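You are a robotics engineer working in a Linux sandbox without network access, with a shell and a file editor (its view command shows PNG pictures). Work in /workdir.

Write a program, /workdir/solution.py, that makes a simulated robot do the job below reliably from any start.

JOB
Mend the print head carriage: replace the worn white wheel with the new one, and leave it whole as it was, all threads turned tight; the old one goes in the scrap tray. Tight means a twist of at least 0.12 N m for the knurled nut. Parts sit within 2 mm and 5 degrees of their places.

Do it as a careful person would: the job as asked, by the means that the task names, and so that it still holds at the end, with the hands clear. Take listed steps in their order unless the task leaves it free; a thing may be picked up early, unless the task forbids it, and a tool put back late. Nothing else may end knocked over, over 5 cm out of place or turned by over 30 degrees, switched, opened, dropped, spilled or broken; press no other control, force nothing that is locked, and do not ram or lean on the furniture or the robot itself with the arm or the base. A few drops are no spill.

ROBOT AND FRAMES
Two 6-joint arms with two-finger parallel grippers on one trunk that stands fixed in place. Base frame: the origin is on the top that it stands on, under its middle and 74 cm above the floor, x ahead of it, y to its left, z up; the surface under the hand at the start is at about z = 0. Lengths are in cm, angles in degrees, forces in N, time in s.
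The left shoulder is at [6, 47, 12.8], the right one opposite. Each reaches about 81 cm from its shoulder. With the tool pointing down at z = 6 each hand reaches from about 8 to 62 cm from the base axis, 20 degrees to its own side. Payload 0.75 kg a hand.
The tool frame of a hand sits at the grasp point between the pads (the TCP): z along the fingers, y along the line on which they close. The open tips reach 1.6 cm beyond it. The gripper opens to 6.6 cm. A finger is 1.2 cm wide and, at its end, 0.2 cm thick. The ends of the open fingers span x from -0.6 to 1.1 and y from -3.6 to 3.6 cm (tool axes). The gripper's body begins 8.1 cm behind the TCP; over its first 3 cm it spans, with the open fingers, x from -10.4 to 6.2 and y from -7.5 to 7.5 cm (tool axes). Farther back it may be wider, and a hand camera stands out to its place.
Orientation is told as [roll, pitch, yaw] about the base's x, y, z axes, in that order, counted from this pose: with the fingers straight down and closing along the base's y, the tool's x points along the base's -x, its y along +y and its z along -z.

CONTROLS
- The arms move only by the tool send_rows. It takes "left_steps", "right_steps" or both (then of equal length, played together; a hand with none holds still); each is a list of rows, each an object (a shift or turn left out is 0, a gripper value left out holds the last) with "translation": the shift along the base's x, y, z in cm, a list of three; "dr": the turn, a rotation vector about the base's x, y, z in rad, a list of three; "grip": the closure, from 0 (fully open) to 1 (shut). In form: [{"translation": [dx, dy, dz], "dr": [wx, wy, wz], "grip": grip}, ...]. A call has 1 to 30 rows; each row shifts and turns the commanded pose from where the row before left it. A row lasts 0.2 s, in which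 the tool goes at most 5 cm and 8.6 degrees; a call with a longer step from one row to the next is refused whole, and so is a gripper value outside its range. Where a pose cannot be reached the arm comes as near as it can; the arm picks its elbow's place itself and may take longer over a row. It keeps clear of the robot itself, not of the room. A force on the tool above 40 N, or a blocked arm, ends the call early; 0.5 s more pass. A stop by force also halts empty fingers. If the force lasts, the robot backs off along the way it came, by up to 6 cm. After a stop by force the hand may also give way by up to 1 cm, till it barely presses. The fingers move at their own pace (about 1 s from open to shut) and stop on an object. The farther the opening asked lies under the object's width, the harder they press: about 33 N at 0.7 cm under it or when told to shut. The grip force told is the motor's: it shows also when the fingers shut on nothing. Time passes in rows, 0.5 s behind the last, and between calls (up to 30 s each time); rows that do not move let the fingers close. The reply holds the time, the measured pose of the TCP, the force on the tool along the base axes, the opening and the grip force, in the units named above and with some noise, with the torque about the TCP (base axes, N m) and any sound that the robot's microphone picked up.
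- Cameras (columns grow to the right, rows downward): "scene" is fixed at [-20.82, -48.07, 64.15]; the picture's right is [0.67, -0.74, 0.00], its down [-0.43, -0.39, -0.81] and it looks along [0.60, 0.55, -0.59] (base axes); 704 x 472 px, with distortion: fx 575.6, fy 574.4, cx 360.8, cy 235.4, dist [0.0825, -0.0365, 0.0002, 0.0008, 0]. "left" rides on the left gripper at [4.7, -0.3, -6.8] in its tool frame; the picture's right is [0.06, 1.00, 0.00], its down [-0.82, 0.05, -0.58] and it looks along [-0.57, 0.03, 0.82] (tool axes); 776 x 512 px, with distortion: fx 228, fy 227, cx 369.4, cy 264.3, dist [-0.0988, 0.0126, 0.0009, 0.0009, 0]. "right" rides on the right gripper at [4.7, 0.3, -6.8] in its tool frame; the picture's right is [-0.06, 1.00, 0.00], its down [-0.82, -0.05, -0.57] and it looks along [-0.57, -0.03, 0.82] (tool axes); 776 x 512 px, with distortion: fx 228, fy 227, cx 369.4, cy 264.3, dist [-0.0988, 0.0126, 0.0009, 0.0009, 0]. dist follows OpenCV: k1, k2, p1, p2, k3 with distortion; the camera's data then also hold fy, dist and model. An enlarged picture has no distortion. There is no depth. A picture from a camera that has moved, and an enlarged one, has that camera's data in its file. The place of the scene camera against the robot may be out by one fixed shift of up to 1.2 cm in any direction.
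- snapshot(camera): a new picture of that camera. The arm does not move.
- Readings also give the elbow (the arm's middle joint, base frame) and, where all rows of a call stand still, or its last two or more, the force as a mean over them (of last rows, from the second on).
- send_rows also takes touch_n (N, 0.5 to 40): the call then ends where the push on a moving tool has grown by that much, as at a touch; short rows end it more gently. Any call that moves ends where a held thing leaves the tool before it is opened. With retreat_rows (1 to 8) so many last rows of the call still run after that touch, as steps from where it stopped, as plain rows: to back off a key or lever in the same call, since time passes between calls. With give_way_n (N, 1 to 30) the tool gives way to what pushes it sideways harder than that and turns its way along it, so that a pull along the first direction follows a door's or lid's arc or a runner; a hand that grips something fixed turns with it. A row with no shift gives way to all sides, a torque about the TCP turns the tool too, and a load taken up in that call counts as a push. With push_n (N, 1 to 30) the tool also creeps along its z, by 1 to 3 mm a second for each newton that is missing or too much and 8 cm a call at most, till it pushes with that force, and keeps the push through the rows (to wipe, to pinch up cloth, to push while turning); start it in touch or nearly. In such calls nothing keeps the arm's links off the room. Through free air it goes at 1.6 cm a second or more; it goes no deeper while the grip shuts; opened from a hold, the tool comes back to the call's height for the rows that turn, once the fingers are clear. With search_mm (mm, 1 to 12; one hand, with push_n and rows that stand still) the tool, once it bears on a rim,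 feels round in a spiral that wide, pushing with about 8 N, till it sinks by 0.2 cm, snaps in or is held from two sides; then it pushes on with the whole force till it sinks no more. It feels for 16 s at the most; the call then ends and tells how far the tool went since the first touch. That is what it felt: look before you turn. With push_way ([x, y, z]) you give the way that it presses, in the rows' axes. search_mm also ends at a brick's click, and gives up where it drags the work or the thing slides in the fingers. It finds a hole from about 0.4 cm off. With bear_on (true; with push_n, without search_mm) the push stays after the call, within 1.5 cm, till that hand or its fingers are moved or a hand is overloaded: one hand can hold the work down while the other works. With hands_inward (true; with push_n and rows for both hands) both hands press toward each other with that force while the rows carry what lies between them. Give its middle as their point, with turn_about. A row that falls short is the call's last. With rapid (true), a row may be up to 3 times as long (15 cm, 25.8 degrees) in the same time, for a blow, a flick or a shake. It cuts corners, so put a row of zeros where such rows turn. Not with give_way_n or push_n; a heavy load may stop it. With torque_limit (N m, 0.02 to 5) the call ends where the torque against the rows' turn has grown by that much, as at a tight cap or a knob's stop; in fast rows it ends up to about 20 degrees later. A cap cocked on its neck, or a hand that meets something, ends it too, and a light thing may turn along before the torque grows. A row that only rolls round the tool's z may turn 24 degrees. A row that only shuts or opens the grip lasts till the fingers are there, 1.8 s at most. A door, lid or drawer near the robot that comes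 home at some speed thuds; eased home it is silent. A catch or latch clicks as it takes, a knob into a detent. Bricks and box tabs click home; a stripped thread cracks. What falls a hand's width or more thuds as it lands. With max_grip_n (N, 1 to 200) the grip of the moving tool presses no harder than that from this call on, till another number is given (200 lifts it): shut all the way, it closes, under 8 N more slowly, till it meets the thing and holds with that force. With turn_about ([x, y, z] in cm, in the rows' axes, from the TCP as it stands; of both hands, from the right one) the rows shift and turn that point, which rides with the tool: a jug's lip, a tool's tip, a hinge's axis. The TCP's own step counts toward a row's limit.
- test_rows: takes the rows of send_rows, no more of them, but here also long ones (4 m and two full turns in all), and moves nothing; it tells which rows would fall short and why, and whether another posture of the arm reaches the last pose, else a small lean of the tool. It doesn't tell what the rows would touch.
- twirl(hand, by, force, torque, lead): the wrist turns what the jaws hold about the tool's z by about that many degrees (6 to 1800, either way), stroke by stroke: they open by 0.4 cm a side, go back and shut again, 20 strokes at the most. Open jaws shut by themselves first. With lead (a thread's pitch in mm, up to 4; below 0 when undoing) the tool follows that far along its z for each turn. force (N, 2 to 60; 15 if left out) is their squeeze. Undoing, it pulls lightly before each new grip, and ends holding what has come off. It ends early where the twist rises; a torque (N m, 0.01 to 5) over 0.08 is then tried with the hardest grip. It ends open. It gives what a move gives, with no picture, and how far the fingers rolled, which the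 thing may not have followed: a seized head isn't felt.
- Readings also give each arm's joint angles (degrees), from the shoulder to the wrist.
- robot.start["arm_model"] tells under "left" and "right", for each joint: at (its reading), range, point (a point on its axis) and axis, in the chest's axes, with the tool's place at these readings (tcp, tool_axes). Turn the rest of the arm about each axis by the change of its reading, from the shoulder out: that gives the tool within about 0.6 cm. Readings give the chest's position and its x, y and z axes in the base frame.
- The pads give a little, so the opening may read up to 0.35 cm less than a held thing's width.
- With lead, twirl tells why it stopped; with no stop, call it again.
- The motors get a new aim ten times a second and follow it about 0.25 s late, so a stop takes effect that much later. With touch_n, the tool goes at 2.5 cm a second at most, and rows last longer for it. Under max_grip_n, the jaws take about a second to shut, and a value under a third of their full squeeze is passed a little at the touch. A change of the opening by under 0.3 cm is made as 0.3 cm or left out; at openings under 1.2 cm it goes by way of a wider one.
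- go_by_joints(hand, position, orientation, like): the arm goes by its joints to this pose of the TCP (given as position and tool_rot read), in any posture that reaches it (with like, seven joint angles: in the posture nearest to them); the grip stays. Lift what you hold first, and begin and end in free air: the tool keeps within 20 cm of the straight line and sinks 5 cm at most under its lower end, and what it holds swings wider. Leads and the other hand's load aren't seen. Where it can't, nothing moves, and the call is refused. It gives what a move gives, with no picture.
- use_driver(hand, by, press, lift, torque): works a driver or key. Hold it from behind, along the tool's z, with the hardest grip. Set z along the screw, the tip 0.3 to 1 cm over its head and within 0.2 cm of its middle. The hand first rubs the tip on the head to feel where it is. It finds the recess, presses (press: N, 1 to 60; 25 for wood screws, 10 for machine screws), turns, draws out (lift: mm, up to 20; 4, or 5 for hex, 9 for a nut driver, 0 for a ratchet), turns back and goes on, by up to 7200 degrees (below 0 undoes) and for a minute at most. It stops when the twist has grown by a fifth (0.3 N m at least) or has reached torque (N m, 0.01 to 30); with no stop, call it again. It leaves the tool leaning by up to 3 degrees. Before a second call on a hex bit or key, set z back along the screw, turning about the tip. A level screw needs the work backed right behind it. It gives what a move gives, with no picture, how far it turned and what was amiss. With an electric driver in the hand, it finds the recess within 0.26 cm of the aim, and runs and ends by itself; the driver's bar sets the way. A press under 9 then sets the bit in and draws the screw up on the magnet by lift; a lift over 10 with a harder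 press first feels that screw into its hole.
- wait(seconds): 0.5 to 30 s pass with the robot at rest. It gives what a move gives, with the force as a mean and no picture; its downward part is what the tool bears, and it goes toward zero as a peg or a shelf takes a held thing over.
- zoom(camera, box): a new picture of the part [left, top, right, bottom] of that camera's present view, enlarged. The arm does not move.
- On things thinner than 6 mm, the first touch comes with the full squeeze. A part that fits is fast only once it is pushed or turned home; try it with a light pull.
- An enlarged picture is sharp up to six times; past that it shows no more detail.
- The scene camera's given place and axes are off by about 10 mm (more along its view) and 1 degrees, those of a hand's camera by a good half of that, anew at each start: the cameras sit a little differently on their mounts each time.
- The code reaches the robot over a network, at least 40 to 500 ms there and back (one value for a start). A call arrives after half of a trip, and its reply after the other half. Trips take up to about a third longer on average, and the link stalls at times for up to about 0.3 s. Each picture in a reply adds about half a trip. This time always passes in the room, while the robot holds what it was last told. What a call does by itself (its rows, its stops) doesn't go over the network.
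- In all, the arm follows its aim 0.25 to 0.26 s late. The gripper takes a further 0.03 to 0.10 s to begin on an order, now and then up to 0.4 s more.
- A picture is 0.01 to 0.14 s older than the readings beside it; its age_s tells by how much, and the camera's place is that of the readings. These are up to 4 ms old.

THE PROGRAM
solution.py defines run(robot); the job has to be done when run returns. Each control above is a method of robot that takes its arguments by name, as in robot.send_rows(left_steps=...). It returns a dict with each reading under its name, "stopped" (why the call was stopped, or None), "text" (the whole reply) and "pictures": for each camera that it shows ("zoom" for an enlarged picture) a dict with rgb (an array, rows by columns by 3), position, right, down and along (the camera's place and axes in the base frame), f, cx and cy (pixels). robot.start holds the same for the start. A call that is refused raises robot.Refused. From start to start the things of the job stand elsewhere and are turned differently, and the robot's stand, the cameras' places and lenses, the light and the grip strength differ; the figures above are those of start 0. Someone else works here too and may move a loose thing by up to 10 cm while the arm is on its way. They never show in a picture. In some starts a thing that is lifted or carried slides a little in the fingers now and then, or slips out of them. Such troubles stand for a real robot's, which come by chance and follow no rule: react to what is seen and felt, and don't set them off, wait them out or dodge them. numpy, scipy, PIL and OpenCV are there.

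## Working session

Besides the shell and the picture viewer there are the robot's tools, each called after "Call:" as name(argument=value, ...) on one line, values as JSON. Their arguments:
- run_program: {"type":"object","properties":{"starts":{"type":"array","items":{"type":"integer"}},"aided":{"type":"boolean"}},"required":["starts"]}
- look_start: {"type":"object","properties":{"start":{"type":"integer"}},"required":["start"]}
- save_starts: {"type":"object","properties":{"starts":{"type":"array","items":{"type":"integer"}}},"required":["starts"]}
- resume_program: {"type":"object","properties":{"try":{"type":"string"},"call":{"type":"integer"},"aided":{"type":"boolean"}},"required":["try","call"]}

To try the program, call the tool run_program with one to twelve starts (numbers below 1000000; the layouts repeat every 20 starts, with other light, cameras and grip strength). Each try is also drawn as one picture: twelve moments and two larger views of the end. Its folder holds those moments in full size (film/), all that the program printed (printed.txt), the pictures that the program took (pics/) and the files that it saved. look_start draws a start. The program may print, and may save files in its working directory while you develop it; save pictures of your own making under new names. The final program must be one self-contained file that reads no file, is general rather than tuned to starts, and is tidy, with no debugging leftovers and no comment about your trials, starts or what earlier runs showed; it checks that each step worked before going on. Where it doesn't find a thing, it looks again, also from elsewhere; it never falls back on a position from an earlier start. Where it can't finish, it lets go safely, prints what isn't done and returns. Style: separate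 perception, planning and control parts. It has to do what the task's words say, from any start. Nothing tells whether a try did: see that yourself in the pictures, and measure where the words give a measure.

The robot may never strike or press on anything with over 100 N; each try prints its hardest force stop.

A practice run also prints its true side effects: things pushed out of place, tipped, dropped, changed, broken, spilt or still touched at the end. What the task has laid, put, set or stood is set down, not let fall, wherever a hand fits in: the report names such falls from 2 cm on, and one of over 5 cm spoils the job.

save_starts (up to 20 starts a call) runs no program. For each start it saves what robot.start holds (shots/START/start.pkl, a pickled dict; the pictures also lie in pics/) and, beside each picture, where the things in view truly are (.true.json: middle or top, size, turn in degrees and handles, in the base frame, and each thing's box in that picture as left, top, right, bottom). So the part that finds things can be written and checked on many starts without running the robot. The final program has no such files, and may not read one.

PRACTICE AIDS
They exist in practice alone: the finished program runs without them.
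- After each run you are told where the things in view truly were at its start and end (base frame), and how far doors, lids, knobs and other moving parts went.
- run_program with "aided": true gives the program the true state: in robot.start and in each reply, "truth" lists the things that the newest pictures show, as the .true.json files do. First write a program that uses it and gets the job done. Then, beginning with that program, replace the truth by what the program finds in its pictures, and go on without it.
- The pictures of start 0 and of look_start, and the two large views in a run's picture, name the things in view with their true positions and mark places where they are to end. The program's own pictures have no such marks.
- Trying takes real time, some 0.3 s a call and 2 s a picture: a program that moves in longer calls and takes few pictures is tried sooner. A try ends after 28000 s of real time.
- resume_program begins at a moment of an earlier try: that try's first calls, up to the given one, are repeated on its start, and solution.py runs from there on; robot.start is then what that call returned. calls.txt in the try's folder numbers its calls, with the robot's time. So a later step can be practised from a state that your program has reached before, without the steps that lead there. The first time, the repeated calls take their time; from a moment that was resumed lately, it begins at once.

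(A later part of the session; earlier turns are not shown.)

```bash
cd /workdir; cat src/30_bench.py src/40_arm.py src/45_eyes.py
```

```text
# ----------------------------------------------------------------------------
# Planning: what lies where, and where the hand fits
# ----------------------------------------------------------------------------

ON_CARRIAGE, ON_TABLE, IN_TRAY, IN_HAND, LOST = "on the carriage", "on the table", "in the tray", "in the hand", "lost"
CRUISE = 14.5


class Part:
    """A part that can be picked up. `local` is its pose on the carriage, in the tool or on the bench;
    `home` tells that it was put back and found to be seated, or tight."""

    def __init__(self, name, kind, stud=None):
        self.name, self.kind, self.stud = name, kind, stud
        self.state, self.local, self.home = ON_CARRIAGE, self.seat(), False

    def seat(self, height=None):
        """Its place on the carriage, or a place above that."""
        middle = (0, 0) if self.stud is None else STUDS[self.stud]
        return make_pose((*middle, self.kind.seat if height is None else height))

    @property
    def yaws(self):
        """Turns about its axis that make no difference."""
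        return range(0, 360, 15) if self.kind.round else [0]

    def grips(self, leans=(0,)):
        """Poses of the tool that holds it, in its own frame; the tool may lean about its closing line."""
        middle, yaws = ((0, 0), self.yaws) if self.kind.round else ((0.6, 0), (180, 0))
        return [tool_pose((*middle, self.kind.tips + 0.5 * abs(np.sin(angle))), yaw)
                @ make_pose(rotation=turn([0, angle, 0])) @ make_pose((-PAD_MIDDLE, 0, -FINGER_REACH))
                for angle in np.radians(leans) for yaw in yaws]

    @property
    def gape(self):
        """The opening that lets the fingers pass it."""
        return self.kind.width + 1.2

    def fills(self, opening):
        """Whether fingers that shut to this opening are on it."""
        return abs(opening - self.kind.width + 0.1) < 0.3


def slab(xs, ys, height):
    x, y = np.meshgrid(*[np.linspace(*ends, int(ends[1] - ends[0]) + 2) for ends in (xs, ys)])
    return np.c_[x.ravel(), y.ravel(), np.full(x.size, height)]


ASSEMBLY_TOPS = np.concatenate([slab((-5.8, 5.8), (-6.2, 6.2), 0.6), slab((-5, 5), (-4.6, 4.6), 5.1),
                                slab((-4, 4), (-3.6, 3.6), 9.9)])
BRACE_TOPS = np.concatenate([slab((-3.9, 3.9), (-0.9, 0.9), BRACE_HEIGHT), slab((2.1, 3.9), (-3.5, 3.5), BRACE_HEIGHT)])
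TRAY_TOPS = slab((-5.5, 5.5), (-4.25, 4.25), TRAY_RIM)
TRAY_TOPS = TRAY_TOPS[(np.abs(TRAY_TOPS[:, :2]) > [5.4, 4.2]).any(axis=1)]


def clearance(tool, opening, tops):
    """Room between the hand, with all that lies behind it, and the tops of things."""
    half = opening / 2
    #                 tool z,  x from, to,   half width
    boxes = np.array([(1.6,    -0.6,   1.1,  half + 0.55),
                      (0.7,    -1.3,   1.5,  half + 1.6),
                      (-1.5,   -2.0,   2.0,  half + 3.0),
                      (-3.2,   -2.6,   2.3,  half + 4.5),
                      (-5.4,   2.3,    7.9,  2.7),
                      (-8.0,   -10.5,  6.3,  7.6)]).T[:, :, None]
    x, y, z = carry(inverse(tool), tops).T
    gaps = np.maximum(np.maximum(z - boxes[0], np.abs(y) - boxes[3]), np.maximum(boxes[1] - x, x - boxes[2]))
    return float(gaps.min(initial=20.0))


class Bench:
    """All that is known of the things on the table."""

    def __init__(self):
        self.cradle = self.carriage = self.tray = None
        self.nuts = [Part("nut %d" % (stud + 1), NUTS, stud) for stud in range(len(STUDS))]
        self.wheels = [Part("wheel %d" % (stud + 1), WHEELS, stud) for stud in range(len(STUDS))]
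        self.brace = Part("the brace", BRACES)
        self.spare = Part("the new wheel", WHEELS)
        self.spare.state, self.worn = LOST, None
        self.parts = [*self.nuts, *self.wheels, self.brace, self.spare]
        self.bare = np.zeros(GRID.shape[:2], bool)
        self.clutter = np.zeros((0, 3))

    def pose_of(self, part):
        return self.carriage @ part.local if part.state == ON_CARRIAGE else part.local

    def carriage_solids(self, without=None):
        """The carriage and what is on it, in its own frame; the wheels only hide things."""
        solids = list(CARRIAGE)
        for part in self.parts:
            if part.state == ON_CARRIAGE and part is not without:
                plain = {"paint": UNKNOWN, "traced": False} if part.kind.seat == WHEEL_SEAT else {}
                solids += placed(part.kind.solids, part.local, **plain)
        return solids

    def scenery(self, without=None):
        return placed(CRADLE, self.cradle) + placed(self.carriage_solids(without), self.carriage)

    def table_solids(self):
        """The known things that stand loose on the table."""
        solids = [] if self.tray is None else placed(TRAY, self.tray)
        for part in self.parts:
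            if part.state == ON_TABLE:
                solids += placed(part.kind.solids, part.local)
        return solids

    def find_clutter(self):
        """Whatever is neither bare table nor a known thing counts as a steep heap."""
        flat = np.dstack([GRID, np.zeros(GRID.shape[:2])])
        for part in self.parts:
            if part.state == ON_TABLE:
                self.bare = self.bare | (np.linalg.norm(GRID - part.local[:2, 3], axis=-1) < part.kind.radius + 1.0)
        known = self.bare.copy()
        for pose, halves in ((self.cradle, (6.6, 7.0)), (self.tray, (6.4, 5.2))):
            if pose is not None:
                known |= (np.abs(carry(inverse(pose), flat)[..., :2]) < halves).all(axis=-1)
        taken = grow(shrink(~known, CELL), CELL)
        depth = cv2.distanceTransform(taken.astype(np.uint8), cv2.DIST_L2, 5) * CELL
        heaps = np.dstack([GRID, np.minimum(1.5 + 2.2 * depth, 27.0)])[::4, ::4]
        self.clutter = heaps[taken[::4, ::4] & (depth[::4, ::4] < 14)]

    def tops(self, near, radius=18.0, without=None, assembly=True):
        """Top points of whatever stands round a place."""
        groups = [self.clutter]
        if assembly:
            groups.append(carry(self.cradle, ASSEMBLY_TOPS))
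        if self.tray is not None:
            groups.append(carry(self.tray, TRAY_TOPS))
        for part in self.parts:
            if part.state == ON_TABLE and part is not without:
                groups.append(carry(part.local, corners_of(part.kind.solids)[::3] if part.kind.round else BRACE_TOPS))
        tops = np.concatenate(groups)
        return tops[np.linalg.norm(tops[:, :2] - near[:2], axis=1) < radius]

    def best_pose(self, arm, poses, part, assembly=True, wrist=None):
        """Of some poses of the tool, the index of one with room, in reach, upright and with little turn of the wrist."""
        tops = self.tops(poses[0][:3, 3], without=part, assembly=assembly)
        wrist = arm.joints[5] if wrist is None else wrist
        ratings = []
        for index, pose in enumerate(poses):
            room = clearance(pose, part.gape, tops) if abs(arm.wrist_at(pose)) < 160 else -20.0
            effort = abs(arm.wrist_at(pose) - wrist) / 360 if part.kind.round else 0.5 * (index % 2)
            ratings.append(min(room, 1.5) + 1.5 * min(arm.spare_reach(pose) - 3.0, 0) - 0.03 * lean(pose) - 0.4 * effort)
        return int(np.argmax(ratings))

    def is_free(self, place, part):
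        """Whether a part can be put down at this pose and be taken up again."""
        tops = self.tops(place[:3, 3], without=part)
        if np.linalg.norm(tops[:, :2] - place[:2, 3], axis=1).min(initial=20.0) < part.kind.radius + 3.2:
            return False
        grips = part.grips()[::2]
        return np.mean([clearance(place @ grip, part.gape, tops) > 1.5 for grip in grips]) > 0.3

    def free_place(self, part, arms):
        """A free pose on bare table near the cradle that all these arms reach, or None."""
        spots = GRID[::5, ::5][(shrink(self.bare, part.kind.radius + 1.5) & (GRID[..., 0] > 10))[::5, ::5]]
        cost = np.linalg.norm(spots - self.cradle[:2, 3], axis=1) + 0.15 * np.abs(spots[:, 0] - 20)
        for spot in spots[np.argsort(cost)]:
            place = make_pose((*spot, 0), about_z(heading(self.cradle)))
            if (all(4.0 < arm.spare_reach(tool_pose((*spot, 8.0), 0)) < 36.0 for arm in arms)
                    and self.is_free(place, part)):
                return place
        return None

    def route(self, arm, start, goal):
        """Poses that lead up, across and down to the goal, clear of everything."""
        for height in (CRUISE, 18.0, 23.0, 30.0):
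            ends = [arm.within_reach(make_pose((*pose[:2, 3], max(height, pose[2, 3])), pose[:3, :3]))
                    for pose in (start, goal)]
            way = arm.line(*ends, 3.0)
            if all(clearance(pose, arm.opening, self.tops(pose[:3, 3])) > 1.0 for pose in way[1:-1:2]):
                break
        return [*ends, goal]

    def lookouts(self, last):
        """Places from which to seek a thing that was last seen at this one, near ones first."""
        ring = [last[:2] + offset for offset in circle(9.0, 0, 4)[:, :2]]
        wide = [np.array([x, y], float) for x in (16, 34) for y in (-30, -10, 10, 30)]
        return [np.clip(spot, (12, -42), (42, 42))
                for spot in [last[:2], *ring, *sorted(wide, key=lambda spot: length(spot - last[:2]))]]

    @property
    def held(self):
        return next((part for part in self.parts if part.state == IN_HAND), None)

    def next_step(self):
        """What to do next, as a verb and a part; None when all is in place."""
        stripping = self.worn is None or self.worn.state == ON_CARRIAGE
        if self.held is not None:
            return "scrap" if self.held is self.worn else "set aside" if stripping else "put on", self.held
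        for part in self.parts:
            if part.state == LOST:
                return "find", part
        if stripping:
            for part in (*self.nuts, self.brace):
                if part.state == ON_CARRIAGE:
                    return "take off", part
            return ("pick out the match of", self.spare) if self.worn is None else ("take off", self.worn)
        if self.worn.state != IN_TRAY:
            return "pick up", self.worn
        for part in (self.spare, self.brace, *self.nuts):
            if part.state != ON_CARRIAGE:
                return "pick up", part
            if not part.home:
                return "tighten" if part.kind is NUTS else "seat", part
        return None

    def not_done(self):
        """What is left of the job, in words."""
        if self.worn is None or self.worn.state == ON_CARRIAGE:
            left = ["the worn wheel is still on the carriage"]
            return left + ["%s is off and %s" % (part.name, part.state)
                           for part in (*self.nuts, self.brace) if part.state != ON_CARRIAGE]
        left = [] if self.worn.state == IN_TRAY else ["the worn wheel is not in the scrap tray"]
        for part in (self.spare, self.brace, *self.nuts):
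            if part.state != ON_CARRIAGE:
                left.append("%s is not on the carriage but %s" % (part.name, part.state))
            elif not part.home:
                left.append("%s is not known to be %s" % (part.name, "tight" if part.kind is NUTS else "seated"))
        return left


# ----------------------------------------------------------------------------
# Control: one arm
# ----------------------------------------------------------------------------

class Mishap(Exception):
    """A step did not work out."""


def rows_between(start, goal):
    """As few rows as may lead from one commanded pose to another."""
    gap = gap_between(start, goal)
    rolling = length(gap[:3]) < 1e-4 and length(goal[:3, 2] - start[:3, 2]) < 1e-5
    count = int(max(1, np.ceil(length(gap[:3]) / 4.9), np.ceil(np.degrees(length(gap[3:])) / (23.5 if rolling else 8.5))))
    return [{"translation": (gap[:3] / count).tolist(), "dr": (gap[3:] / count).tolist()}] * count


class Kinematics:
    """The six turning joints of an arm, in the base frame. Angles are in degrees; the last one grows
    as the tool turns the way that tightens a nut."""

    JOINTS = [0, 1, 3, 4, 5, 6]

    def __init__(self, start, side):
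        model = start["arm_model"][side]
        chest = make_pose(start["chest position"], np.array(start["chest axes"], float).T)
        self.signs = np.r_[np.ones(5), np.sign(np.dot(model["axis"][-1], model["tool_axes"][2]))]
        self.rest = self.angles(model["at"])
        self.points = carry(chest, np.array(model["point"])[self.JOINTS])
        axes = np.array(model["axis"], float)[self.JOINTS] @ chest[:3, :3].T
        self.axes = axes * (self.signs / np.linalg.norm(axes, axis=1))[:, None]
        tool = chest[:3, :3] @ np.array(model["tool_axes"], float).T
        self.tool = make_pose(carry(chest, model["tcp"]), Rotation.from_matrix(tool).as_matrix())
        self.points[5], self.axes[5] = self.tool[:3, 3], self.tool[:3, 2]
        self.shoulder = self.points[1]
        self.span = length(self.points[2] - self.points[1]) + length(self.points[4] - self.points[2])
        self.hand = length(self.tool[:3, 3] - self.points[4])

    def angles(self, readings):
        return np.array(readings, float)[self.JOINTS] * self.signs

    def forward(self, joints):
        """Tool pose, and its change per degree of each joint."""
        pose, lines = np.eye(4), []
        for point, axis, angle in zip(self.points, self.axes, np.radians(joints - self.rest)):
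            lines.append((carry(pose, point), pose[:3, :3] @ axis))
            pose = pose @ make_pose(point, turn(axis * angle)) @ make_pose(-point)
        pose = pose @ self.tool
        points, axes = np.array(lines).transpose(1, 0, 2)
        return pose, np.radians(np.c_[np.cross(axes, pose[:3, 3] - points), axes].T)

    def solve(self, pose, near):
        joints = np.array(near, float)
        scale = np.array([1, 1, 1, 20, 20, 20.0])
        for _ in range(40):
            now, slope = self.forward(joints)
            slope, gap = slope * scale[:, None], gap_between(now, pose) * scale
            step = np.linalg.solve(slope.T @ slope + 1e-5 * np.eye(6), slope.T @ gap)
            joints += step * min(1.0, 15 / max(np.abs(step).max(), 1e-9))
            if np.abs(step).max() < 1e-3:
                break
        return joints


class Arm:
    """An arm that is steered by true poses.

    The readings are off by an offset in each joint and a shift of the base; both are learnt from
    pictures. Each joint sticks within a dead band of its aim, so the aim leads the wanted motion."""

    DEAD_BAND = np.array([0.27, 0.65, 0.24, 0.05, 0.0, 0.5])
    FIRST_SAG = np.array([0, -1.2, 0, 0, 0, 0])
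    SAG_GAIN = np.array([0.5, 0.5, 0.5, 0.35, 0.35, 0.2])
    ALL, UPPER_ARM = [0, 1, 2, 3, 4, 5], [1, 2]
    WRIST, ELBOW, SHOULDER = [3, 4, 5], [2, 3, 4, 5], [1, 3, 4, 5]
    FIRST_DOUBT = np.array([3.0, 1.5, 1.5, 2.5, 2.5, 2.5, 1.2, 1.2, 0.3])
    DRIFT = np.array([0.02, 0.03, 0.03, 0.03, 0.03, 0.03, 0.01, 0.01, 0.01])

    def __init__(self, robot, side):
< truncated lines 304-416 >
...) > -0.02, axis=0)
        friction = np.where(one_way, np.sign(moved) * self.DEAD_BAND, slack.clip(-self.DEAD_BAND, self.DEAD_BAND))
        self.sag = self.sag + np.isin(range(6), free) * self.SAG_GAIN * (slack - friction)

    def follow(self, poses, lead=1.0, free=ALL):
        """Lead the tool through true poses, one for each row."""
        path = [self.joints]
        for pose in poses:
            path.append(self.joints_for(pose, path[-1]))
        aims = []
        for index in range(1, len(path)):
            way = path[index] - path[max(0, index - 4)]
            aims.append(path[index] + lead * self.DEAD_BAND * np.clip(way / 0.06, -1, 1))
        self.send(aims, free)

    def line(self, start, goal, step):
        """Poses along a straight line; the wrist turns the way that its range allows."""
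        gap = gap_between(start, goal)
        spin = wrap(self.bearing(goal) - self.bearing(start)) - (self.wrist_at(goal) - self.wrist_at(start))
        rest = turn_vector(about_z(-spin) @ goal[:3, :3] @ start[:3, :3].T)
        count = int(max(1, np.ceil(length(gap[:3]) / step), np.ceil((abs(spin) + np.degrees(length(rest))) / 7)))
        return [make_pose(start[:3, 3] + share * gap[:3], about_z(share * spin) @ turn(share * rest) @ start[:3, :3])
                for share in np.arange(1, count + 1) / count]

    def move(self, *goals, step=2.5, free=ALL):
        """Go through these true poses along straight lines."""
        stops = [self.pose, *goals]
        self.follow([pose for a, b in zip(stops, stops[1:]) for pose in self.line(a, b, step)], free=free)

    def nudge(self, goal, joints, tip=(0, 0, 0), rows=1, free=ALL):
        """Bring a point of the tool to its goal by some joints alone, at the cost of a slight lean.

        The wrist by itself leaves the height as it is."""
        slope = self.chain.forward(self.joints + self.errors[:6])[1]
        slope[:3] += np.cross(slope[3:].T, self.pose[:3, :3] @ tip).T
        gap = np.r_[carry(goal, tip) - carry(self.pose, tip), gap_between(self.pose, goal)[3:]]
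        wanted = [0, 1, 5] if len(joints) == 3 else [0, 1, 2, 5]
        step = np.zeros(6)
        step[joints] = np.linalg.solve(slope[wanted][:, joints], gap[wanted]).clip(-2.5, 2.5)
        lead = self.DEAD_BAND * np.clip(step / 0.06, -1, 1)
        self.send([self.joints + lead + step * (row + 1) / rows for row in range(rows)], free)

    def settle(self, goal, within=0.05, tries=6, tip=(0, 0, 0)):
        """Correct the pose until a point of the tool rests at its goal; gives how far aside it still is."""
        for attempt in range(tries + 1):
            miss = carry(goal, tip) - carry(self.pose, tip)
            aside, askew = length(miss[:2]), np.degrees(length(gap_between(self.pose, goal)[3:]))
            if attempt == tries or (aside < within and abs(miss[2]) < 0.15 and askew < 1.3):
                return aside
            if length(miss) > 0.45 or askew >= 1.3:
                self.move(goal, step=0.5)
            else:
                self.nudge(goal, self.WRIST if abs(miss[2]) < 0.15 else self.ELBOW, tip)

    def roll_to(self, wrist, step=23.0, gripping=False):
        """Turn the last joint alone; a hand that grips bears down lightly meanwhile. Gives the twist (N m)."""
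        count = int(max(np.ceil(abs(wrist - self.joints[5]) / step), 1))
        press = np.array([0, self.DEAD_BAND[1] + 0.2, 0, 0, 0, 0]) * gripping
        aims = [np.r_[self.joints[:5], angle] for angle in np.linspace(self.joints[5], wrist, count + 1)]
        self.send([aim + press for aim in aims] + aims[-1:] * gripping, [] if gripping else self.ALL)
        return -float(np.dot(self.reading("moment"), self.chain.forward(self.joints)[0][:3, 2]))

    def rest(self):
        """Hold still, with no pull on any joint."""
        self.send([self.joints], [])

    def open_to(self, opening):
        self.play([{"grip": float(np.clip(1 - opening / WIDE_OPEN, 0, 1))}])


# ----------------------------------------------------------------------------
# Looking with the hand cameras
# ----------------------------------------------------------------------------

class Eyes:
    """Keeps the bench's poses and the arms' calibration true to what the hand cameras show."""

    def __init__(self, bench):
        self.bench = bench
        self.raised = 0.0

    def hand_solids(self, arm, without=None):
        """The fingers and what they hold, in the camera's frame."""
        solids = fingers(arm.opening)
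        for part in self.bench.parts:
            if part.state == IN_HAND and part is not without:
                solids = solids + placed(part.kind.solids, part.local)
        return placed(solids, inverse(arm.mount))

    def top_view(self, arm, view, height=0.5):
        return TopView(view, arm.camera, height, self.hand_solids(arm))

    def fit_fingers(self, arm):
        view = arm.zoom(carry(arm.pose, corners_of(fingers(arm.opening)[::2])), 0.9)
        fit = find_fingers(view, arm.opening, inverse(arm.mount))
        #DEV
        note('fingers', arm.side, fit.share, view=view)
        #END
        return fit

    def calibrate(self, arm, fit):
        """Correct the arm by a fit of the cradle."""
        cradle = self.bench.cradle
        tool = cradle @ inverse(fit.pose) @ inverse(arm.mount)
        lever = np.eye(6)
        lever[:3, 3:] = np.cross(np.eye(3), tool[:3, 3] - cradle[:3, 3]).T
        lever = lever @ np.kron(np.eye(2), cradle[:3, :3])
        #DEV
        self.innovation = gap_between(arm.pose, tool)
        #END
        arm.learn(tool, lever @ fit.spread @ lever.T + np.diag([0.01] * 3 + [0.001] * 3) ** 2)

    def meet_assembly(self, arm, top):
        """Find the assembly from afar; the first sight of it fixes its place in the bench's frame."""
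        bench = self.bench
        solids = CRADLE + bench.carriage_solids()
        for place in spot_cradle(top)[:2]:
            view = arm.zoom([(*place, 4.0)], 12.0)
            fit = find_assembly(view, arm.camera, solids, place, self.hand_solids(arm))
            seen = arm.camera @ fit.pose
            #DEV
            note('assembly', arm.side, fit.share, fit.count, seen[:3, 3], heading(seen), lean(seen), view=view)
            #END
            if fit.share < 0.6 or fit.count < 150 or lean(seen) > 12 or abs(seen[2, 3]) > 5:
                continue
            if bench.cradle is None:
                upright = make_pose(rotation=about_z(heading(seen)))
                offset = (upright @ inverse(fit.pose))[:2, 3]
                bench.cradle = bench.carriage = make_pose((*(arm.camera[:2, 3] - offset), 0)) @ upright
            self.calibrate(arm, fit)
            return True
        return False

    def inspect(self, arm):
        """Look at the assembly, and correct the arm and the carriage's pose. Gives the view."""
        bench = self.bench
        loose, hand = bench.carriage_solids(), self.hand_solids(arm)
        whole = CRADLE + placed(loose, inverse(bench.cradle) @ bench.carriage)
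        view = arm.zoom(carry(bench.cradle, corners_of(whole)), 0.5)
        guess = inverse(arm.camera) @ bench.cradle
        fit = fit_pose(view, whole, guess, (0.5, 0.5, 0.5, 2, 2, 2), hand, 0.5)
        if fit.share < 0.6:
            guess = centre_on_colours(view, whole, guess, hand)[0]
            fit = max(fit, fit_pose(view, whole, guess, (2, 2, 2, 5, 5, 5), hand, 0.9), key=lambda fit: fit.share)
        #DEV
        view.marks.clear()
        #END
        fixed = fit_pose(view, CRADLE, fit.pose, (1, 1, 1, 3, 3, 3), hand + placed(whole[len(CRADLE):], fit.pose))
        if fixed.share < 0.5 or fixed.count < 40:
            #DEV
            note('inspect failed', fit.share, fixed.share, fixed.count, view=view)
            #END
            raise Mishap("the cradle is not seen where it should be")
        self.calibrate(arm, fixed)
        to_camera = inverse(arm.camera)
        others = hand + placed(CRADLE, to_camera @ bench.cradle)
        free = fit_pose(view, loose, to_camera @ bench.cradle, (0.2, 0.2, 0.3, 3, 3, 2), others, 0.3)
        studs = carry(arm.camera @ free.pose, np.c_[STUDS, np.full(3, STUD_TOP)])
        self.raised = float(studs[:, 2].max() - STUD_TOP)
        if self.raised < 0.12:
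            #DEV
            view.marks.pop()
            #END
            free = fit_pose(view, loose, to_camera @ bench.cradle, (0.15, 0.15, 0.03, 0.2, 0.2, 1.5), others, 0.2)
        bench.carriage = arm.camera @ free.pose
        #DEV
        note('inspect', fixed.share, free.share, 'inn', deg(self.innovation), 'car', deg(gap_between(bench.cradle, bench.carriage)), 'up', self.raised, view=view)
        #END
        return view

    def gauge_seated(self, arm, view, part, play=0.04):
        """Refit a part that sits on its studs; tells whether it is there."""
        bench, to_camera = self.bench, inverse(arm.camera)
        others = self.hand_solids(arm) + placed(bench.scenery(without=part), to_camera)
        leeway = (play, play, 0.4, 1, 1, 0.01 if part.kind.round else 0.5)
        guess = to_camera @ bench.carriage @ part.seat(part.local[2, 3])
        fit = fit_pose(view, part.kind.solids, guess, leeway, others, min(part.kind.search, 0.35))
        local = inverse(to_camera @ bench.carriage) @ fit.pose
        #DEV
        note('seated', part.name, fit.share, fit.count, local[:3, 3] - part.seat()[:3, 3], lean(local), view=view)
        #END
        if fit.share < 0.5 or fit.count < 15:
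            return False
        part.local = local
        return True

    def gauge_held(self, arm, part):
        """Refit the part in the fingers, in which it may have slid or swung; tells whether it is seen."""
        kind = part.kind
        view = arm.zoom(carry(arm.pose @ part.local, corners_of(kind.solids)), 0.9)
        others = self.hand_solids(arm, without=part) + placed(self.bench.scenery(), inverse(arm.camera))
        middle = make_pose((0, 0, kind.tips + 0.3))
        solids = placed(kind.solids, inverse(middle))
        leeway = (0.3, 0.05, 0.3, 1, 6, 0.01 if kind.round else 1.5)

        def refit(x, z, swing):
            guess = inverse(arm.mount) @ part.local @ middle @ make_pose((x, 0, z), turn([0, np.radians(swing), 0]))
            return fit_pose(view, solids, guess, leeway, others, min(kind.search, 0.35))

        fit = refit(0, 0, 0)
        if fit.share < 0.6:
            fits = [refit(x, z, swing) for x in (-0.35, 0, 0.35) for z in (-0.3, 0.0) for swing in (-15, 0, 15)]
            fit = max([fit, *fits], key=lambda fit: fit.share * (fit.count >= 30))
        local = arm.mount @ fit.pose @ inverse(middle)
        #DEV
        view.marks[:] = []; fit_pose(view, solids, fit.pose, leeway, others)
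        note('held', part.name, fit.share, fit.count, deg(gap_between(part.local, local)), local[:3, 3], lean(local), view=view)
        #END
        if fit.share < 0.45 or fit.count < 30:
            return False
        part.local = local
        return True

    def pick_out_worn(self, arm):
        """The wheel on the carriage whose tyre is clearly the lightest, or None."""
        bench, view = self.bench, self.inspect(arm)
        to_camera = inverse(arm.camera)
        lights = [tyre_lightness(view, to_camera @ bench.pose_of(wheel),
                                 self.hand_solids(arm) + placed(bench.scenery(without=wheel), to_camera))
                  for wheel in bench.wheels]
        #DEV
        note('lights', np.array(lights))
        #END
        darkest, middle, lightest = sorted(lights)
        return bench.wheels[lights.index(lightest)] if darkest > 0 and lightest > 1.4 * middle else None

    def scan(self, arm, place, radius=13.0):
        """Bring the map round a place up to date. Gives the view, and whether it shows the whole tray."""
        bench, to_camera = self.bench, inverse(arm.camera)
        view = arm.zoom([(*place[:2], 0.5)], radius)
        hiding = self.hand_solids(arm) + placed(bench.scenery(), to_camera)
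        tray = spot_tray(TopView(view, arm.camera, 0.7 * TRAY_RIM, hiding))
        if tray is not None:
            bench.tray = tray
        top = TopView(view, arm.camera, 0.5, hiding + placed(bench.table_solids(), to_camera))
        bench.bare = np.where(top.seen & (np.linalg.norm(GRID - place[:2], axis=-1) < radius), top.table, bench.bare)
        bench.find_clutter()
        #DEV
        note('scan', place[:2], 'tray', None if tray is None else tray[:2, 3], view=view); show_map(bench)
        #END
        return view, tray is not None

    def sightings(self, arm, view, part, place, radius):
        """Points round a place, at its height, over which the part may be; the nearest first."""
        bench, kind, to_camera = self.bench, part.kind, inverse(arm.camera)
        if kind.seat == WHEEL_SEAT:
            plane = to_camera @ make_pose(place + [0, 0, kind.height])
            spots = [place[:2] + spot for spot in spot_wheels(view, plane, radius, kind.paint)[:4]]
        else:
            others = self.hand_solids(arm) + placed(bench.scenery(), to_camera)
            spots = spot_coloured(TopView(view, arm.camera, place[2] + 0.8 * kind.height, others), kind)
        taken = [other.local[:2, 3] for other in bench.parts
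                 if other is not part and other.kind is kind and other.state == ON_TABLE]
        spots = [spot for spot in spots if length(spot - place[:2]) < 1.5 * radius
                 and all(length(spot - other) > 1.5 for other in taken)]
        return [np.r_[spot, place[2]] for spot in sorted(spots, key=lambda spot: length(spot - place[:2]))]

    def examine(self, arm, part, place):
        """Look closely for a part that stands on a level surface at this point. Gives its pose, or None."""
        kind, radius, to_camera = part.kind, part.kind.radius + 2.5, inverse(arm.camera)
        view = arm.zoom([place + [0, 0, 0.7]], radius)
        others = self.hand_solids(arm) + placed(self.bench.scenery(), to_camera)
        spots = self.sightings(arm, view, part, place, radius)
        for spot in spots:
            leeway = (0.6, 0.6, 0.02, 0.1, 0.1, 0.01 if kind.round else 10)
            fit = max((fit_pose(view, kind.solids, to_camera @ pose, leeway, others, kind.search)
                       for pose in resting_poses(kind, spot)), key=lambda fit: fit.share)
            leeway = (0.3, 0.3, 0.4, 0.5, 0.5, 0.01 if kind.round else 3)
            fit = fit_pose(view, kind.solids, fit.pose, leeway, others, 0.1)
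            pose = arm.camera @ fit.pose
            #DEV
            view.marks[:] = []; fit_pose(view, kind.solids, fit.pose, leeway, others)
            note('examine', part.name, fit.share, fit.count, pose[:3, 3], view=view)
            #END
            if fit.share > 0.55 and fit.count > 30 and abs(pose[2, 3] - place[2]) < 0.04 * length(fit.pose[:3, 3]):
                return make_pose(pose[:3, 3], about_z(heading(pose)))
        #DEV
        note('examine failed', part.name, spots, view=view)
        #END
        return None
```

```bash
cd /workdir; cat src/50_job.py src/60_run.py
```

```text
# ----------------------------------------------------------------------------
# Control: the steps of the job
# ----------------------------------------------------------------------------

WRIST_END = 166.0
TWIST_RISE = 0.12
OFF_AXIS = 0.14


def above(pose, height):
    return make_pose((0, 0, height)) @ pose


class Worker:
    """Carries out single steps with one arm at a time; each step raises a Mishap unless it has worked."""

    def __init__(self, robot, bench):
        self.bench, self.eyes = bench, Eyes(bench)
        self.arms = [Arm(robot, "left"), Arm(robot, "right")]
        self.arm = None

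    # -- getting about

    def own_side(self, arm, x, y, z):
        return tool_pose((x, y if arm.side == "left" else -y, z), 0)

    def park(self, arm):
        goal = self.own_side(arm, 17, 35, 27)
        arm.move(*([goal] if self.bench.cradle is None else self.bench.route(arm, arm.pose, goal)), step=4)

    def use(self, arm):
        """Bring this arm into play, and the other one out of its way."""
        if self.arm not in (None, arm):
            self.park(self.arm)
        self.arm = arm
        return arm

    def best_arm(self, *needs):
        """The arm that reaches some places best; each comes with the spare reach that it calls for."""
        def rating(arm):
            spares = [arm.spare_reach(tool_pose(place, 0)) - spare for place, spare in needs]
            worst = min(spares)
            return min(worst, 2.5) + 0.01 * worst + 0.5 * (arm is self.arm) + 3 * min(spares[0], 0)
        return max(self.arms, key=rating)

    def stud_need(self, part):
        return carry(self.bench.carriage @ part.seat(12.5), (0, 0, 0)), 1.5

    def travel(self, goal):
        arm = self.arm
        arm.move(*self.bench.route(arm, arm.pose, arm.within_reach(goal, 1.0)), step=3.0)
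        if not arm.anchored:
            arm.anchor()

    def rise(self):
        pose = self.arm.pose
        self.arm.move(self.arm.within_reach(above(pose, max(13.0 - pose[2, 3], 0)), 0.5), step=0.8)

    def look_down(self, place, height=CRUISE):
        """Bring the camera over a place, the hand turned so that it has room, and scan the table there."""
        arm = self.arm
        poses = [arm.within_reach(tool_pose((*place[:2], height), yaw) @ make_pose((-0.1 * height, 0, 0)))
                 for yaw in range(0, 360, 30)]
        self.travel(poses[self.bench.best_pose(arm, poses, self.bench.spare)])
        return self.eyes.scan(arm, place)

    # -- surveying and seeking

    def survey(self):
        """Calibrate both arms, find the assembly, and map the table."""
        tops = []
        for arm in self.arms:
            arm.anchor()
        self.park(self.arms[1])
        for arm in self.arms:
            self.use(arm)
            mount_fit, met, views = None, False, []
            for x, y in ((25, 19), (16, 19), (35, 14), (25, 8), (30, 30)):
                if met and mount_fit.share > 0.75 and len(views) >= 3:
                    break
                arm.move(self.own_side(arm, x, y, 29), step=4)
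                if not views:
                    arm.gains = white_balance(arm.snapshot())
                if mount_fit is None or mount_fit.share < 0.88:
                    arm.open_to(4.0)
                    fit = self.eyes.fit_fingers(arm)
                    arm.open_to(WIDE_OPEN)
                    if mount_fit is None or fit.share > mount_fit.share:
                        mount_fit, arm.mount = fit, inverse(fit.pose)
                views.append((arm.snapshot(), arm.joints))
                met = met or self.eyes.meet_assembly(arm, self.eyes.top_view(arm, views[-1][0]))
            if not met:
                raise Mishap("the %s hand does not find the carriage" % arm.side)
            hand = self.eyes.hand_solids(arm)
            tops += [TopView(view, arm.pose_at(joints) @ arm.mount, 0.5, hand) for view, joints in views]
        self.read_map(tops)

    def read_map(self, tops):
        bench = self.bench
        trays = [tray for tray in map(spot_tray, tops) if tray is not None]
        if trays:
            middle = np.median([tray[:3, 3] for tray in trays], axis=0)
            bench.tray = min(trays, key=lambda tray: length(tray[:3, 3] - middle))
        spots = [spot for top in tops for spot in spot_dark_discs(top)] or [bench.cradle[:2, 3]]
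        likely = max(spots, key=lambda spot: sum(length(spot - other) < 2 for other in spots)
                     - 0.1 * length(spot - bench.cradle[:2, 3]))
        bench.spare.local = make_pose((*likely, 0))
        bench.bare = np.any([top.table for top in tops], axis=0)
        bench.find_clutter()
        #DEV
        note('map', bench.cradle[:3, 3], heading(bench.cradle), 'tray', None if bench.tray is None else bench.tray[:2, 3], 'wheel', bench.spare.local[:2, 3], np.array(spots).round(1).tolist())
        show_map(bench)
        #END

    def sight_on_table(self, part, place):
        """Look closely for a part near a place on the table, and note what is seen."""
        pose = self.eyes.examine(self.arm, part, np.r_[place[:2], 0])
        part.state, part.local = (LOST, part.local) if pose is None else (ON_TABLE, pose)
        self.bench.find_clutter()
        return pose is not None

    def sight_on_stud(self, part):
        """Look whether a part that fell over the carriage has slid down its studs."""
        self.use(self.best_arm(self.stud_need(part)))
        self.travel(self.bench.carriage @ tool_pose(part.seat(CRUISE)[:3, 3], 0))
        last = part.local
        view = self.eyes.inspect(self.arm)
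        part.state, part.local = ON_CARRIAGE, part.seat(NUT_FREE if part.kind is NUTS else None)
        if not self.eyes.gauge_seated(self.arm, view, part):
            part.state, part.local = LOST, last
        return part.state == ON_CARRIAGE

    def find(self, part):
        bench, last = self.bench, part.local[:3, 3]
        fell_on_carriage = last[2] > WHEEL_SEAT - 1 and length(last[:2] - self.stud_need(part)[0][:2]) < 1.5
        if fell_on_carriage and self.sight_on_stud(part):
            return
        for lookout in bench.lookouts(last):
            arm = self.use(self.best_arm(((*lookout, 12.0), -6.0)))
            if arm.opening < WIDE_OPEN - 0.3:
                arm.open_to(WIDE_OPEN)
            view, _ = self.look_down(lookout, 21.0)
            for spot in self.eyes.sightings(arm, view, part, np.r_[lookout, 0], 13.0):
                if self.sight_on_table(part, spot):
                    return
                self.use(self.best_arm(((*spot[:2], 12.0), -6.0)))
                self.look_down(spot)
                if self.sight_on_table(part, spot):
                    return
        raise Mishap("%s is nowhere to be seen" % part.name)

    def pick_out_worn(self, spare):
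        bench = self.bench
        self.use(self.best_arm((carry(bench.cradle, (0, 0, 15)), 1.0))).open_to(WIDE_OPEN)
        for x, yaw in ((-4, 0), (4, 180), (0, 45), (0, -45)):
            self.travel(bench.cradle @ tool_pose((x, 0, 15), yaw))
            bench.worn = self.eyes.pick_out_worn(self.arm)
            if bench.worn is not None:
                bench.worn.name, bench.worn.kind, spare.stud = "the worn wheel", WORN_WHEELS, bench.worn.stud
                return
        raise Mishap("no wheel on the carriage looks white")

    # -- gripping

    def shut_on(self, part):
        arm = self.arm
        arm.open_to(0)
        #DEV
        if not part.fills(arm.opening): note('shut', part.name, arm.opening, arm.reading('grasp_force'))
        #END
        if not part.fills(arm.opening):
            arm.open_to(part.gape)
            raise Mishap("the fingers did not close on " + part.name)

    def take_hold(self, part):
        """Shut the fingers on a part, and note how it sits between them."""
        self.arm.rest()
        self.shut_on(part)
        local = inverse(self.arm.pose) @ self.bench.pose_of(part)
        if part.kind.round:
            local[:3, :3] = local[:3, :3] @ about_z(-np.degrees(np.arctan2(local[1, 0], local[1, 1])))
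        local[1, 3] = 0
        part.state, part.local, part.home = IN_HAND, local, False

    def check_held(self, part):
        if not part.fills(self.arm.opening):
            raise Mishap(part.name + " slipped out of the fingers")
        if not self.eyes.gauge_held(self.arm, part):
            raise Mishap(part.name + " is not seen in the fingers")

    def let_go(self, part, state, local):
        self.arm.rest()
        self.arm.open_to(part.gape)
        part.state, part.local = state, local

    def recover(self):
        """After a mishap, take stock of what the hand holds, and get it clear of the work."""
        arm, part = self.arm, self.bench.held
        if part is not None and not part.fills(arm.opening):
            part.state, part.local = LOST, arm.pose @ part.local
        if self.bench.held is None and arm.opening < 3.2:
            arm.open_to(3.6)
        self.rise()

    # -- work on the table

    def pick_up(self, part):
        bench = self.bench
        onward = ((*bench.tray[:2, 3], 2.5), -6.0) if part is bench.worn else self.stud_need(part)
        arm = self.use(self.best_arm(((*part.local[:2, 3], 2.0), -5.0), onward))
        arm.open_to(part.gape + 0.6)
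        self.look_down(part.local[:3, 3])
        for close in (False, True):
            if not self.sight_on_table(part, part.local[:3, 3]):
                raise Mishap(part.name + " is not where it was")
            grips = [part.local @ grip for grip in part.grips((0, -12, 12, -24, 24))]
            goal = grips[bench.best_pose(arm, grips, part)]
            if not close:
                arm.move(arm.within_reach(above(goal, arm.pose[2, 3] - goal[2, 3]), 1.0),
                         arm.within_reach(above(goal, 4.5), 1.0))
        #DEV
        note('pick', part.name, arm.side, goal[:3, 3], tool_yaw(goal), lean(goal), 'room', clearance(goal, part.gape, bench.tops(goal[:3, 3], without=part)), 'spare', arm.spare_reach(goal))
        #END
        arm.move(above(goal, 2.0), step=1.0)
        arm.settle(above(goal, 2.0), 0.15, 3)
        arm.move(above(goal, 0.1), step=0.5)
        arm.settle(goal, 0.1)
        self.take_hold(part)
        arm.move(above(arm.pose, 2.5), step=0.8)

    def lay_down(self, part, place):
        """Set the held part down at this pose, let go and rise a little. Gives its pose."""
        arm, bench = self.arm, self.bench
        self.check_held(part)
        poses = [arm.within_reach(place @ make_pose(rotation=about_z(yaw)) @ inverse(part.local), 1.5)
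                 for yaw in part.yaws]
        goal = poses[bench.best_pose(arm, poses, part)]
        goal = above(goal, place[2, 3] - carry(goal @ part.local, corners_of(part.kind.solids))[:, 2].min())
        #DEV
        note('lay', part.name, arm.side, goal[:3, 3], tool_yaw(goal), lean(goal), 'room', clearance(goal, part.gape, bench.tops(goal[:3, 3], without=part)), 'spare', arm.spare_reach(goal))
        #END
        arm.move(arm.within_reach(above(goal, arm.pose[2, 3] - goal[2, 3]), 1.0), above(goal, 2.5))
        arm.settle(above(goal, 1.2), 0.25, 2)
        for _ in range(3):
            arm.move(above(goal, -0.5), step=0.3, free=[])
            if arm.pose[2, 3] < goal[2, 3] + 0.15:
                break
        #DEV
        note('down', deg(gap_between(goal, arm.pose)), truth_near(arm.reply, arm.pose @ part.local))
        #END
        pose = arm.pose @ part.local
        self.let_go(part, LOST, make_pose((*pose[:2, 3], place[2, 3]), about_z(heading(pose))))
        arm.move(arm.within_reach(above(arm.pose, 4.0), 0.5), step=1.0)

    def set_aside(self, part, arms=None):
        for _ in range(4):
            place = self.bench.free_place(part, arms or [self.arm])
            if place is None:
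                break
            self.look_down(place[:3, 3])
            if self.bench.is_free(place, part):
                self.lay_down(part, place)
                if not self.sight_on_table(part, part.local[:3, 3]):
                    raise Mishap(part.name + " does not stand where it was put")
                return
        raise Mishap("there is no room on the table for " + part.name)

    def scrap(self, wheel):
        arm, bench = self.arm, self.bench
        last = bench.cradle if bench.tray is None else bench.tray
        for lookout in bench.lookouts(last[:3, 3]):
            if arm.spare_reach(tool_pose((*lookout, 21.0), 0)) > -14 and self.look_down(lookout, 21.0)[1]:
                break
        else:
            raise Mishap("the scrap tray is nowhere to be seen")
        if arm.spare_reach(tool_pose((*bench.tray[:2, 3], 2.5), 0)) < -6.5:
            return self.set_aside(wheel, self.arms)
        self.look_down(bench.tray[:3, 3])
        self.lay_down(wheel, bench.tray @ make_pose((0, 0, TRAY_FLOOR)))
        pose = self.eyes.examine(arm, wheel, wheel.local[:3, 3])
        if pose is None or np.any(np.abs((inverse(bench.tray) @ pose)[:2, 3]) > (4.5, 3.3)):
            raise Mishap("the worn wheel is not seen in the tray")
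        wheel.state, wheel.local = IN_TRAY, pose

    # -- work on the carriage

    def gauge(self, part):
        if not self.eyes.gauge_seated(self.arm, self.eyes.inspect(self.arm), part):
            part.state, part.local = LOST, self.bench.pose_of(part)
            raise Mishap(part.name + " is not seen on the carriage")

    def upright(self, part):
        """Pose of a part that is on its studs."""
        return self.bench.carriage @ part.seat(part.local[2, 3])

    def reach_for(self, part, wrist):
        """Bring the open fingers round a part that is on the carriage."""
        arm, grips = self.arm, part.grips()
        grip = grips[self.bench.best_pose(arm, [self.upright(part) @ grip for grip in grips], part, False, wrist)]
        goal = self.upright(part) @ grip
        self.travel(above(goal, 13.0 - goal[2, 3]))
        arm.open_to(part.gape)
        self.gauge(part)
        goal = self.upright(part) @ grip
        arm.settle(above(goal, 12.6 - goal[2, 3]), 0.15, 3)
        arm.move(above(goal, 0.1), step=0.6)
        arm.settle(goal, 0.07)

    def centre_on(self, nut, offset):
        """Bring the open fingers to rest round a nut, with its axis this far along the pads."""
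        arm = self.arm
        goal = tool_pose(carry(self.upright(nut), (0, 0, nut.kind.tips + FINGER_REACH)), tool_yaw(arm.pose))
        if arm.settle(goal @ make_pose((-offset, 0, 0)), 0.08, 12, tip=(0, 0, 1.0)) > 0.25:
            raise Mishap("the hand does not come to rest round " + nut.name)

    def pad_offset(self, nut):
        """Where along the pads a nut on its stud lies."""
        return carry(inverse(self.arm.pose) @ self.upright(nut), (0, 0, 1.0))[0]

    def grip_nut(self, nut, angle):
        """Grip a nut near the wrist's axis, with room in the wrist to turn it by this angle."""
        arm = self.arm
        if abs(arm.joints[5] + angle) > WRIST_END + 4:
            arm.roll_to(-np.sign(angle) * WRIST_END)
        for _ in range(4):
            #DEV
            n0 = ROBOT[0].n
            #END
            self.centre_on(nut, OFF_AXIS)
            self.shut_on(nut)
            #DEV
            self.centred = (ROBOT[0].n - n0 - 1, carry(inverse(arm.pose) @ self.upright(nut), (0, 0, 1.0)))
            #END
            if abs(self.pad_offset(nut) - OFF_AXIS - 0.03) < 0.17:
                return
            arm.open_to(nut.gape)
        raise Mishap("the fingers do not get a good hold of " + nut.name)

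    def turn_nut(self, nut, angle, step=23.0):
        """Turn the gripped nut by about this angle. Gives the twist that the wrist reads."""
        arm, begin = self.arm, self.arm.joints[5]
        twist = arm.roll_to(np.clip(begin + angle, -WRIST_END, WRIST_END), step, gripping=True)
        sunk = (arm.joints[5] - begin) / 360 * THREAD_PITCH
        nut.local = nut.seat(np.clip(nut.local[2, 3] - sunk, NUT_SEAT, NUT_FREE))
        #DEV
        note('turn', round(arm.joints[5] - begin), 'twist', twist, arm.opening, self.centred, carry(inverse(arm.pose) @ self.upright(nut), (0, 0, 1.0)), truth_near(arm.reply, self.bench.pose_of(nut)), arm.reply.get('sound', ''))
        #END
        if not nut.fills(arm.opening):
            raise Mishap("the fingers slid off " + nut.name)
        return twist

    def stroke(self, nut, angle):
        """Grip a nut, turn it and let go. Gives the twist."""
        self.grip_nut(nut, angle)
        twist = self.turn_nut(nut, angle)
        self.arm.open_to(nut.gape + 0.8)
        return twist

    def thread_left(self, nut):
        """The angle by which a nut is short of its seat, as its height shows."""
        return (nut.local[2, 3] - NUT_SEAT) / THREAD_PITCH * 360

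    def unscrew(self, nut):
        """Turn a nut until it has run off its thread."""
        if self.thread_left(nut) < 300:
            self.grip_nut(nut, -100)
            self.turn_nut(nut, -45, step=8.0)
            self.arm.open_to(nut.gape + 0.8)
        for _ in range(5):
            needed = int(np.ceil(((NUT_FREE - nut.local[2, 3]) / THREAD_PITCH * 360 + 80) / (2 * WRIST_END)))
            for _ in range(np.clip(needed, 1, 4)):
                self.stroke(nut, -2 * WRIST_END)
            self.gauge(nut)
            if needed <= 4 and nut.local[2, 3] > NUT_FREE - 0.06:
                return
        raise Mishap(nut.name + " does not come loose")

    def tighten(self, nut):
        """Run a nut down, the last turn in short steps, until the twist stays well above that of free running."""
        arm = self.use(self.best_arm(self.stud_need(nut)))
        if length((inverse(arm.pose) @ self.upright(nut))[:3, 3] - [0, 0, nut.kind.tips + FINGER_REACH]) > 1.0:
            self.reach_for(nut, -150)
        arm.open_to(nut.gape + 0.8)
        arm.roll_to(-WRIST_END)
        idle = [arm.roll_to(angle - WRIST_END) for angle in (8, 16, 24)]
        for _ in range(14):
            self.gauge(nut)
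            if self.thread_left(nut) > 400:
                idle.append(self.stroke(nut, min(self.thread_left(nut) - 280, 2 * WRIST_END)))
            elif self.draw_tight(nut, np.median(idle) + TWIST_RISE):
                self.gauge(nut)
                if self.thread_left(nut) < 400:
                    nut.home = True
                    return self.rise()
        raise Mishap(nut.name + " does not get tight")

    def draw_tight(self, nut, firm_twist):
        """One stroke in short steps; tells whether three steps in a row met a firm twist."""
        arm, firm = self.arm, 0
        self.grip_nut(nut, 300)
        while firm < 3 and arm.joints[5] < WRIST_END - 10 and abs(self.pad_offset(nut) - PAD_MIDDLE) < 0.4:
            twist = self.turn_nut(nut, 7 if firm else 18, step=9.0)
            firm = firm + 1 if twist > firm_twist else 0
        arm.rest()
        arm.open_to(nut.gape + 0.8)
        return firm == 3

    def over_studs(self, part, height, yaw=0.0):
        """Pose of the tool that holds a part on the line of its studs, with its underside at this height."""
        return self.bench.carriage @ part.seat(height) @ make_pose(rotation=about_z(yaw)) @ inverse(part.local)

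    def held_height(self, part):
        return (inverse(self.bench.carriage) @ self.arm.pose @ part.local)[2, 3]

    def held_yaw(self, part):
        return heading(inverse(self.bench.carriage) @ self.arm.pose @ part.local) if part.kind.round else 0.0

    def lead_down(self, part, depth=None):
        """Slide the held part down its studs as far as it goes freely, and let go."""
        arm, yaw = self.arm, self.held_yaw(part)
        depth = depth or (NUT_FREE if part.kind is NUTS else part.kind.seat)
        aim = self.held_height(part)
        for _ in range(16):
            height = self.held_height(part)
            if height < depth + 0.15:
                break
            aim = max(min(max(height - 0.5, depth - 0.15), aim - 0.15), height - 1.0)
            arm.follow([self.over_studs(part, aim, yaw)], lead=0.85, free=[])
            #DEV
            note('  down', self.held_height(part), aim, deg(gap_between(self.over_studs(part, self.held_height(part), yaw), arm.pose)))
            #END
        #DEV
        note('  end', deg(gap_between(self.over_studs(part, depth, yaw), arm.pose)), truth_near(arm.reply, arm.pose @ part.local))
        #END
        self.let_go(part, ON_CARRIAGE, part.seat(depth))

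    def draw_off(self, part):
        """Draw a part up off its studs; it is put back if the carriage comes along."""
        arm, bench = self.arm, self.bench
        self.take_hold(part)
        carriage, start, yaw = bench.carriage, self.held_height(part), self.held_yaw(part)
        for _ in range(30):
            height = self.held_height(part)
            if height > STUD_TOP + 0.4:
                return
            step = 0.25 if height < start + 0.35 else 0.45
            arm.follow([self.over_studs(part, height + step, yaw)], free=arm.UPPER_ARM)
            self.eyes.inspect(arm)
            bench.carriage = carriage
            #DEV
            note('  up', self.held_height(part), deg(gap_between(self.over_studs(part, self.held_height(part), yaw), arm.pose)))
            #END
            if self.eyes.raised > 0.28:
                break
        #DEV
        note('caught', self.eyes.raised, truth_near(arm.reply, arm.pose @ part.local))
        #END
        self.lead_down(part, start)
        raise Mishap(part.name + " does not come off its studs")

    def take_off(self, part):
        bench, needs = self.bench, [self.stud_need(part)]
        if part is bench.worn and bench.tray is not None:
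            needs.append(((*bench.tray[:2, 3], 2.5), -6.0))
        arm = self.use(self.best_arm(*needs))
        if part.kind is NUTS:
            self.reach_for(part, 150)
            self.unscrew(part)
            self.centre_on(part, PAD_MIDDLE)
        else:
            self.reach_for(part, arm.wrist_at(bench.cradle @ tool_pose((0, 0, 0), 0)))
        self.draw_off(part)

    def put_on(self, part):
        """Bring the held part over its studs, feel it onto their tips and lead it down."""
        arm, bench = self.arm, self.bench
        poses = [self.over_studs(part, STUD_TOP + 1.0, yaw) for yaw in part.yaws]
        wrist = -150 if part.kind is NUTS else arm.wrist_at(bench.cradle @ tool_pose((0, 0, 0), 0))
        best = bench.best_pose(arm, poses, part, False, wrist)
        if arm.spare_reach(poses[best]) < 1.0:
            return self.set_aside(part, self.arms)
        yaw = part.yaws[best]
        self.travel(above(poses[best], 0.8))
        arm.settle(poses[best], 0.2, 2)
        for _ in range(8):
            self.eyes.inspect(arm)
            self.check_held(part)
            tip = part.local[:3, 3]
            aside = arm.settle(self.over_studs(part, STUD_TOP + 0.3, yaw), 0.045, 10, tip)
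            #DEV
            note('over', aside, deg(gap_between(self.over_studs(part, STUD_TOP + 0.3, yaw), arm.pose)), truth_near(arm.reply, arm.pose @ part.local))
            #END
            for _ in range(3):
                goal = self.over_studs(part, STUD_TOP - 0.5, yaw)
                if length((carry(goal, tip) - carry(arm.pose, tip))[:2]) > 0.1:
                    break
                arm.nudge(goal, arm.SHOULDER, tip, rows=4, free=[])
                #DEV
                note('  in', deg(gap_between(self.over_studs(part, STUD_TOP, yaw) @ part.local, arm.pose @ part.local)), truth_near(arm.reply, arm.pose @ part.local))
                #END
                if self.held_height(part) < STUD_TOP - 0.36:
                    return self.lead_down(part)
            arm.move(self.over_studs(part, STUD_TOP + 0.6, yaw), step=0.4)
        raise Mishap(part.name + " does not go onto its studs")

    def seat(self, part):
        """See that a wheel or the brace has gone all the way down; if not, lead it down again."""
        self.rise()
        self.gauge(part)
        if part.local[2, 3] > part.kind.seat + 0.13:
            self.reach_for(part, None)
            self.take_hold(part)
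            self.lead_down(part)
            raise Mishap(part.name + " had stuck on its studs")
        part.home = True


# ----------------------------------------------------------------------------
# The job
# ----------------------------------------------------------------------------

TRIES = 5


def attempt(robot, what, action, *parts):
    """Do one thing; tells whether it worked."""
    try:
        action(*parts)
        return True
    except (Mishap, robot.Refused, np.linalg.LinAlgError) as trouble:
        print("Trouble (%s): %s" % (what, trouble))
        #DEV
        note('TROUBLE', what, trouble)
        #END
        return False


def mend(robot, bench, worker):
    """Take step after step as the state of the bench calls for, until all is in place or a step keeps failing."""
    actions = {"find": worker.find, "take off": worker.take_off, "set aside": worker.set_aside,
               "pick out the match of": worker.pick_out_worn, "scrap": worker.scrap, "pick up": worker.pick_up,
               "put on": worker.put_on, "seat": worker.seat, "tighten": worker.tighten}
    begun = collections.Counter()
    while bench.next_step() is not None:
        verb, part = bench.next_step()
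        what = "%s %s" % (verb, part.name)
        begun[what] += 1
        if begun[what] > TRIES:
            return
        #DEV
        checkpoint(what)
        #END
        if not attempt(robot, what, actions[verb], part):
            attempt(robot, "get clear", worker.recover)


def run(robot):
    bench = Bench()
    worker = Worker(robot, bench)
    #DEV
    bench, worker = adopt(bench, worker)
    #END
    if bench.bare.any() or any(attempt(robot, "survey", worker.survey) for _ in range(2)):
        mend(robot, bench, worker)
    if bench.held is not None:
        attempt(robot, "put down " + bench.held.name, worker.set_aside, bench.held)
    attempt(robot, "park", worker.park, worker.arm)
    left = bench.not_done()
    print("Not done: " + "; ".join(left) if left else "The wheel is replaced and the nuts are tight.")
```

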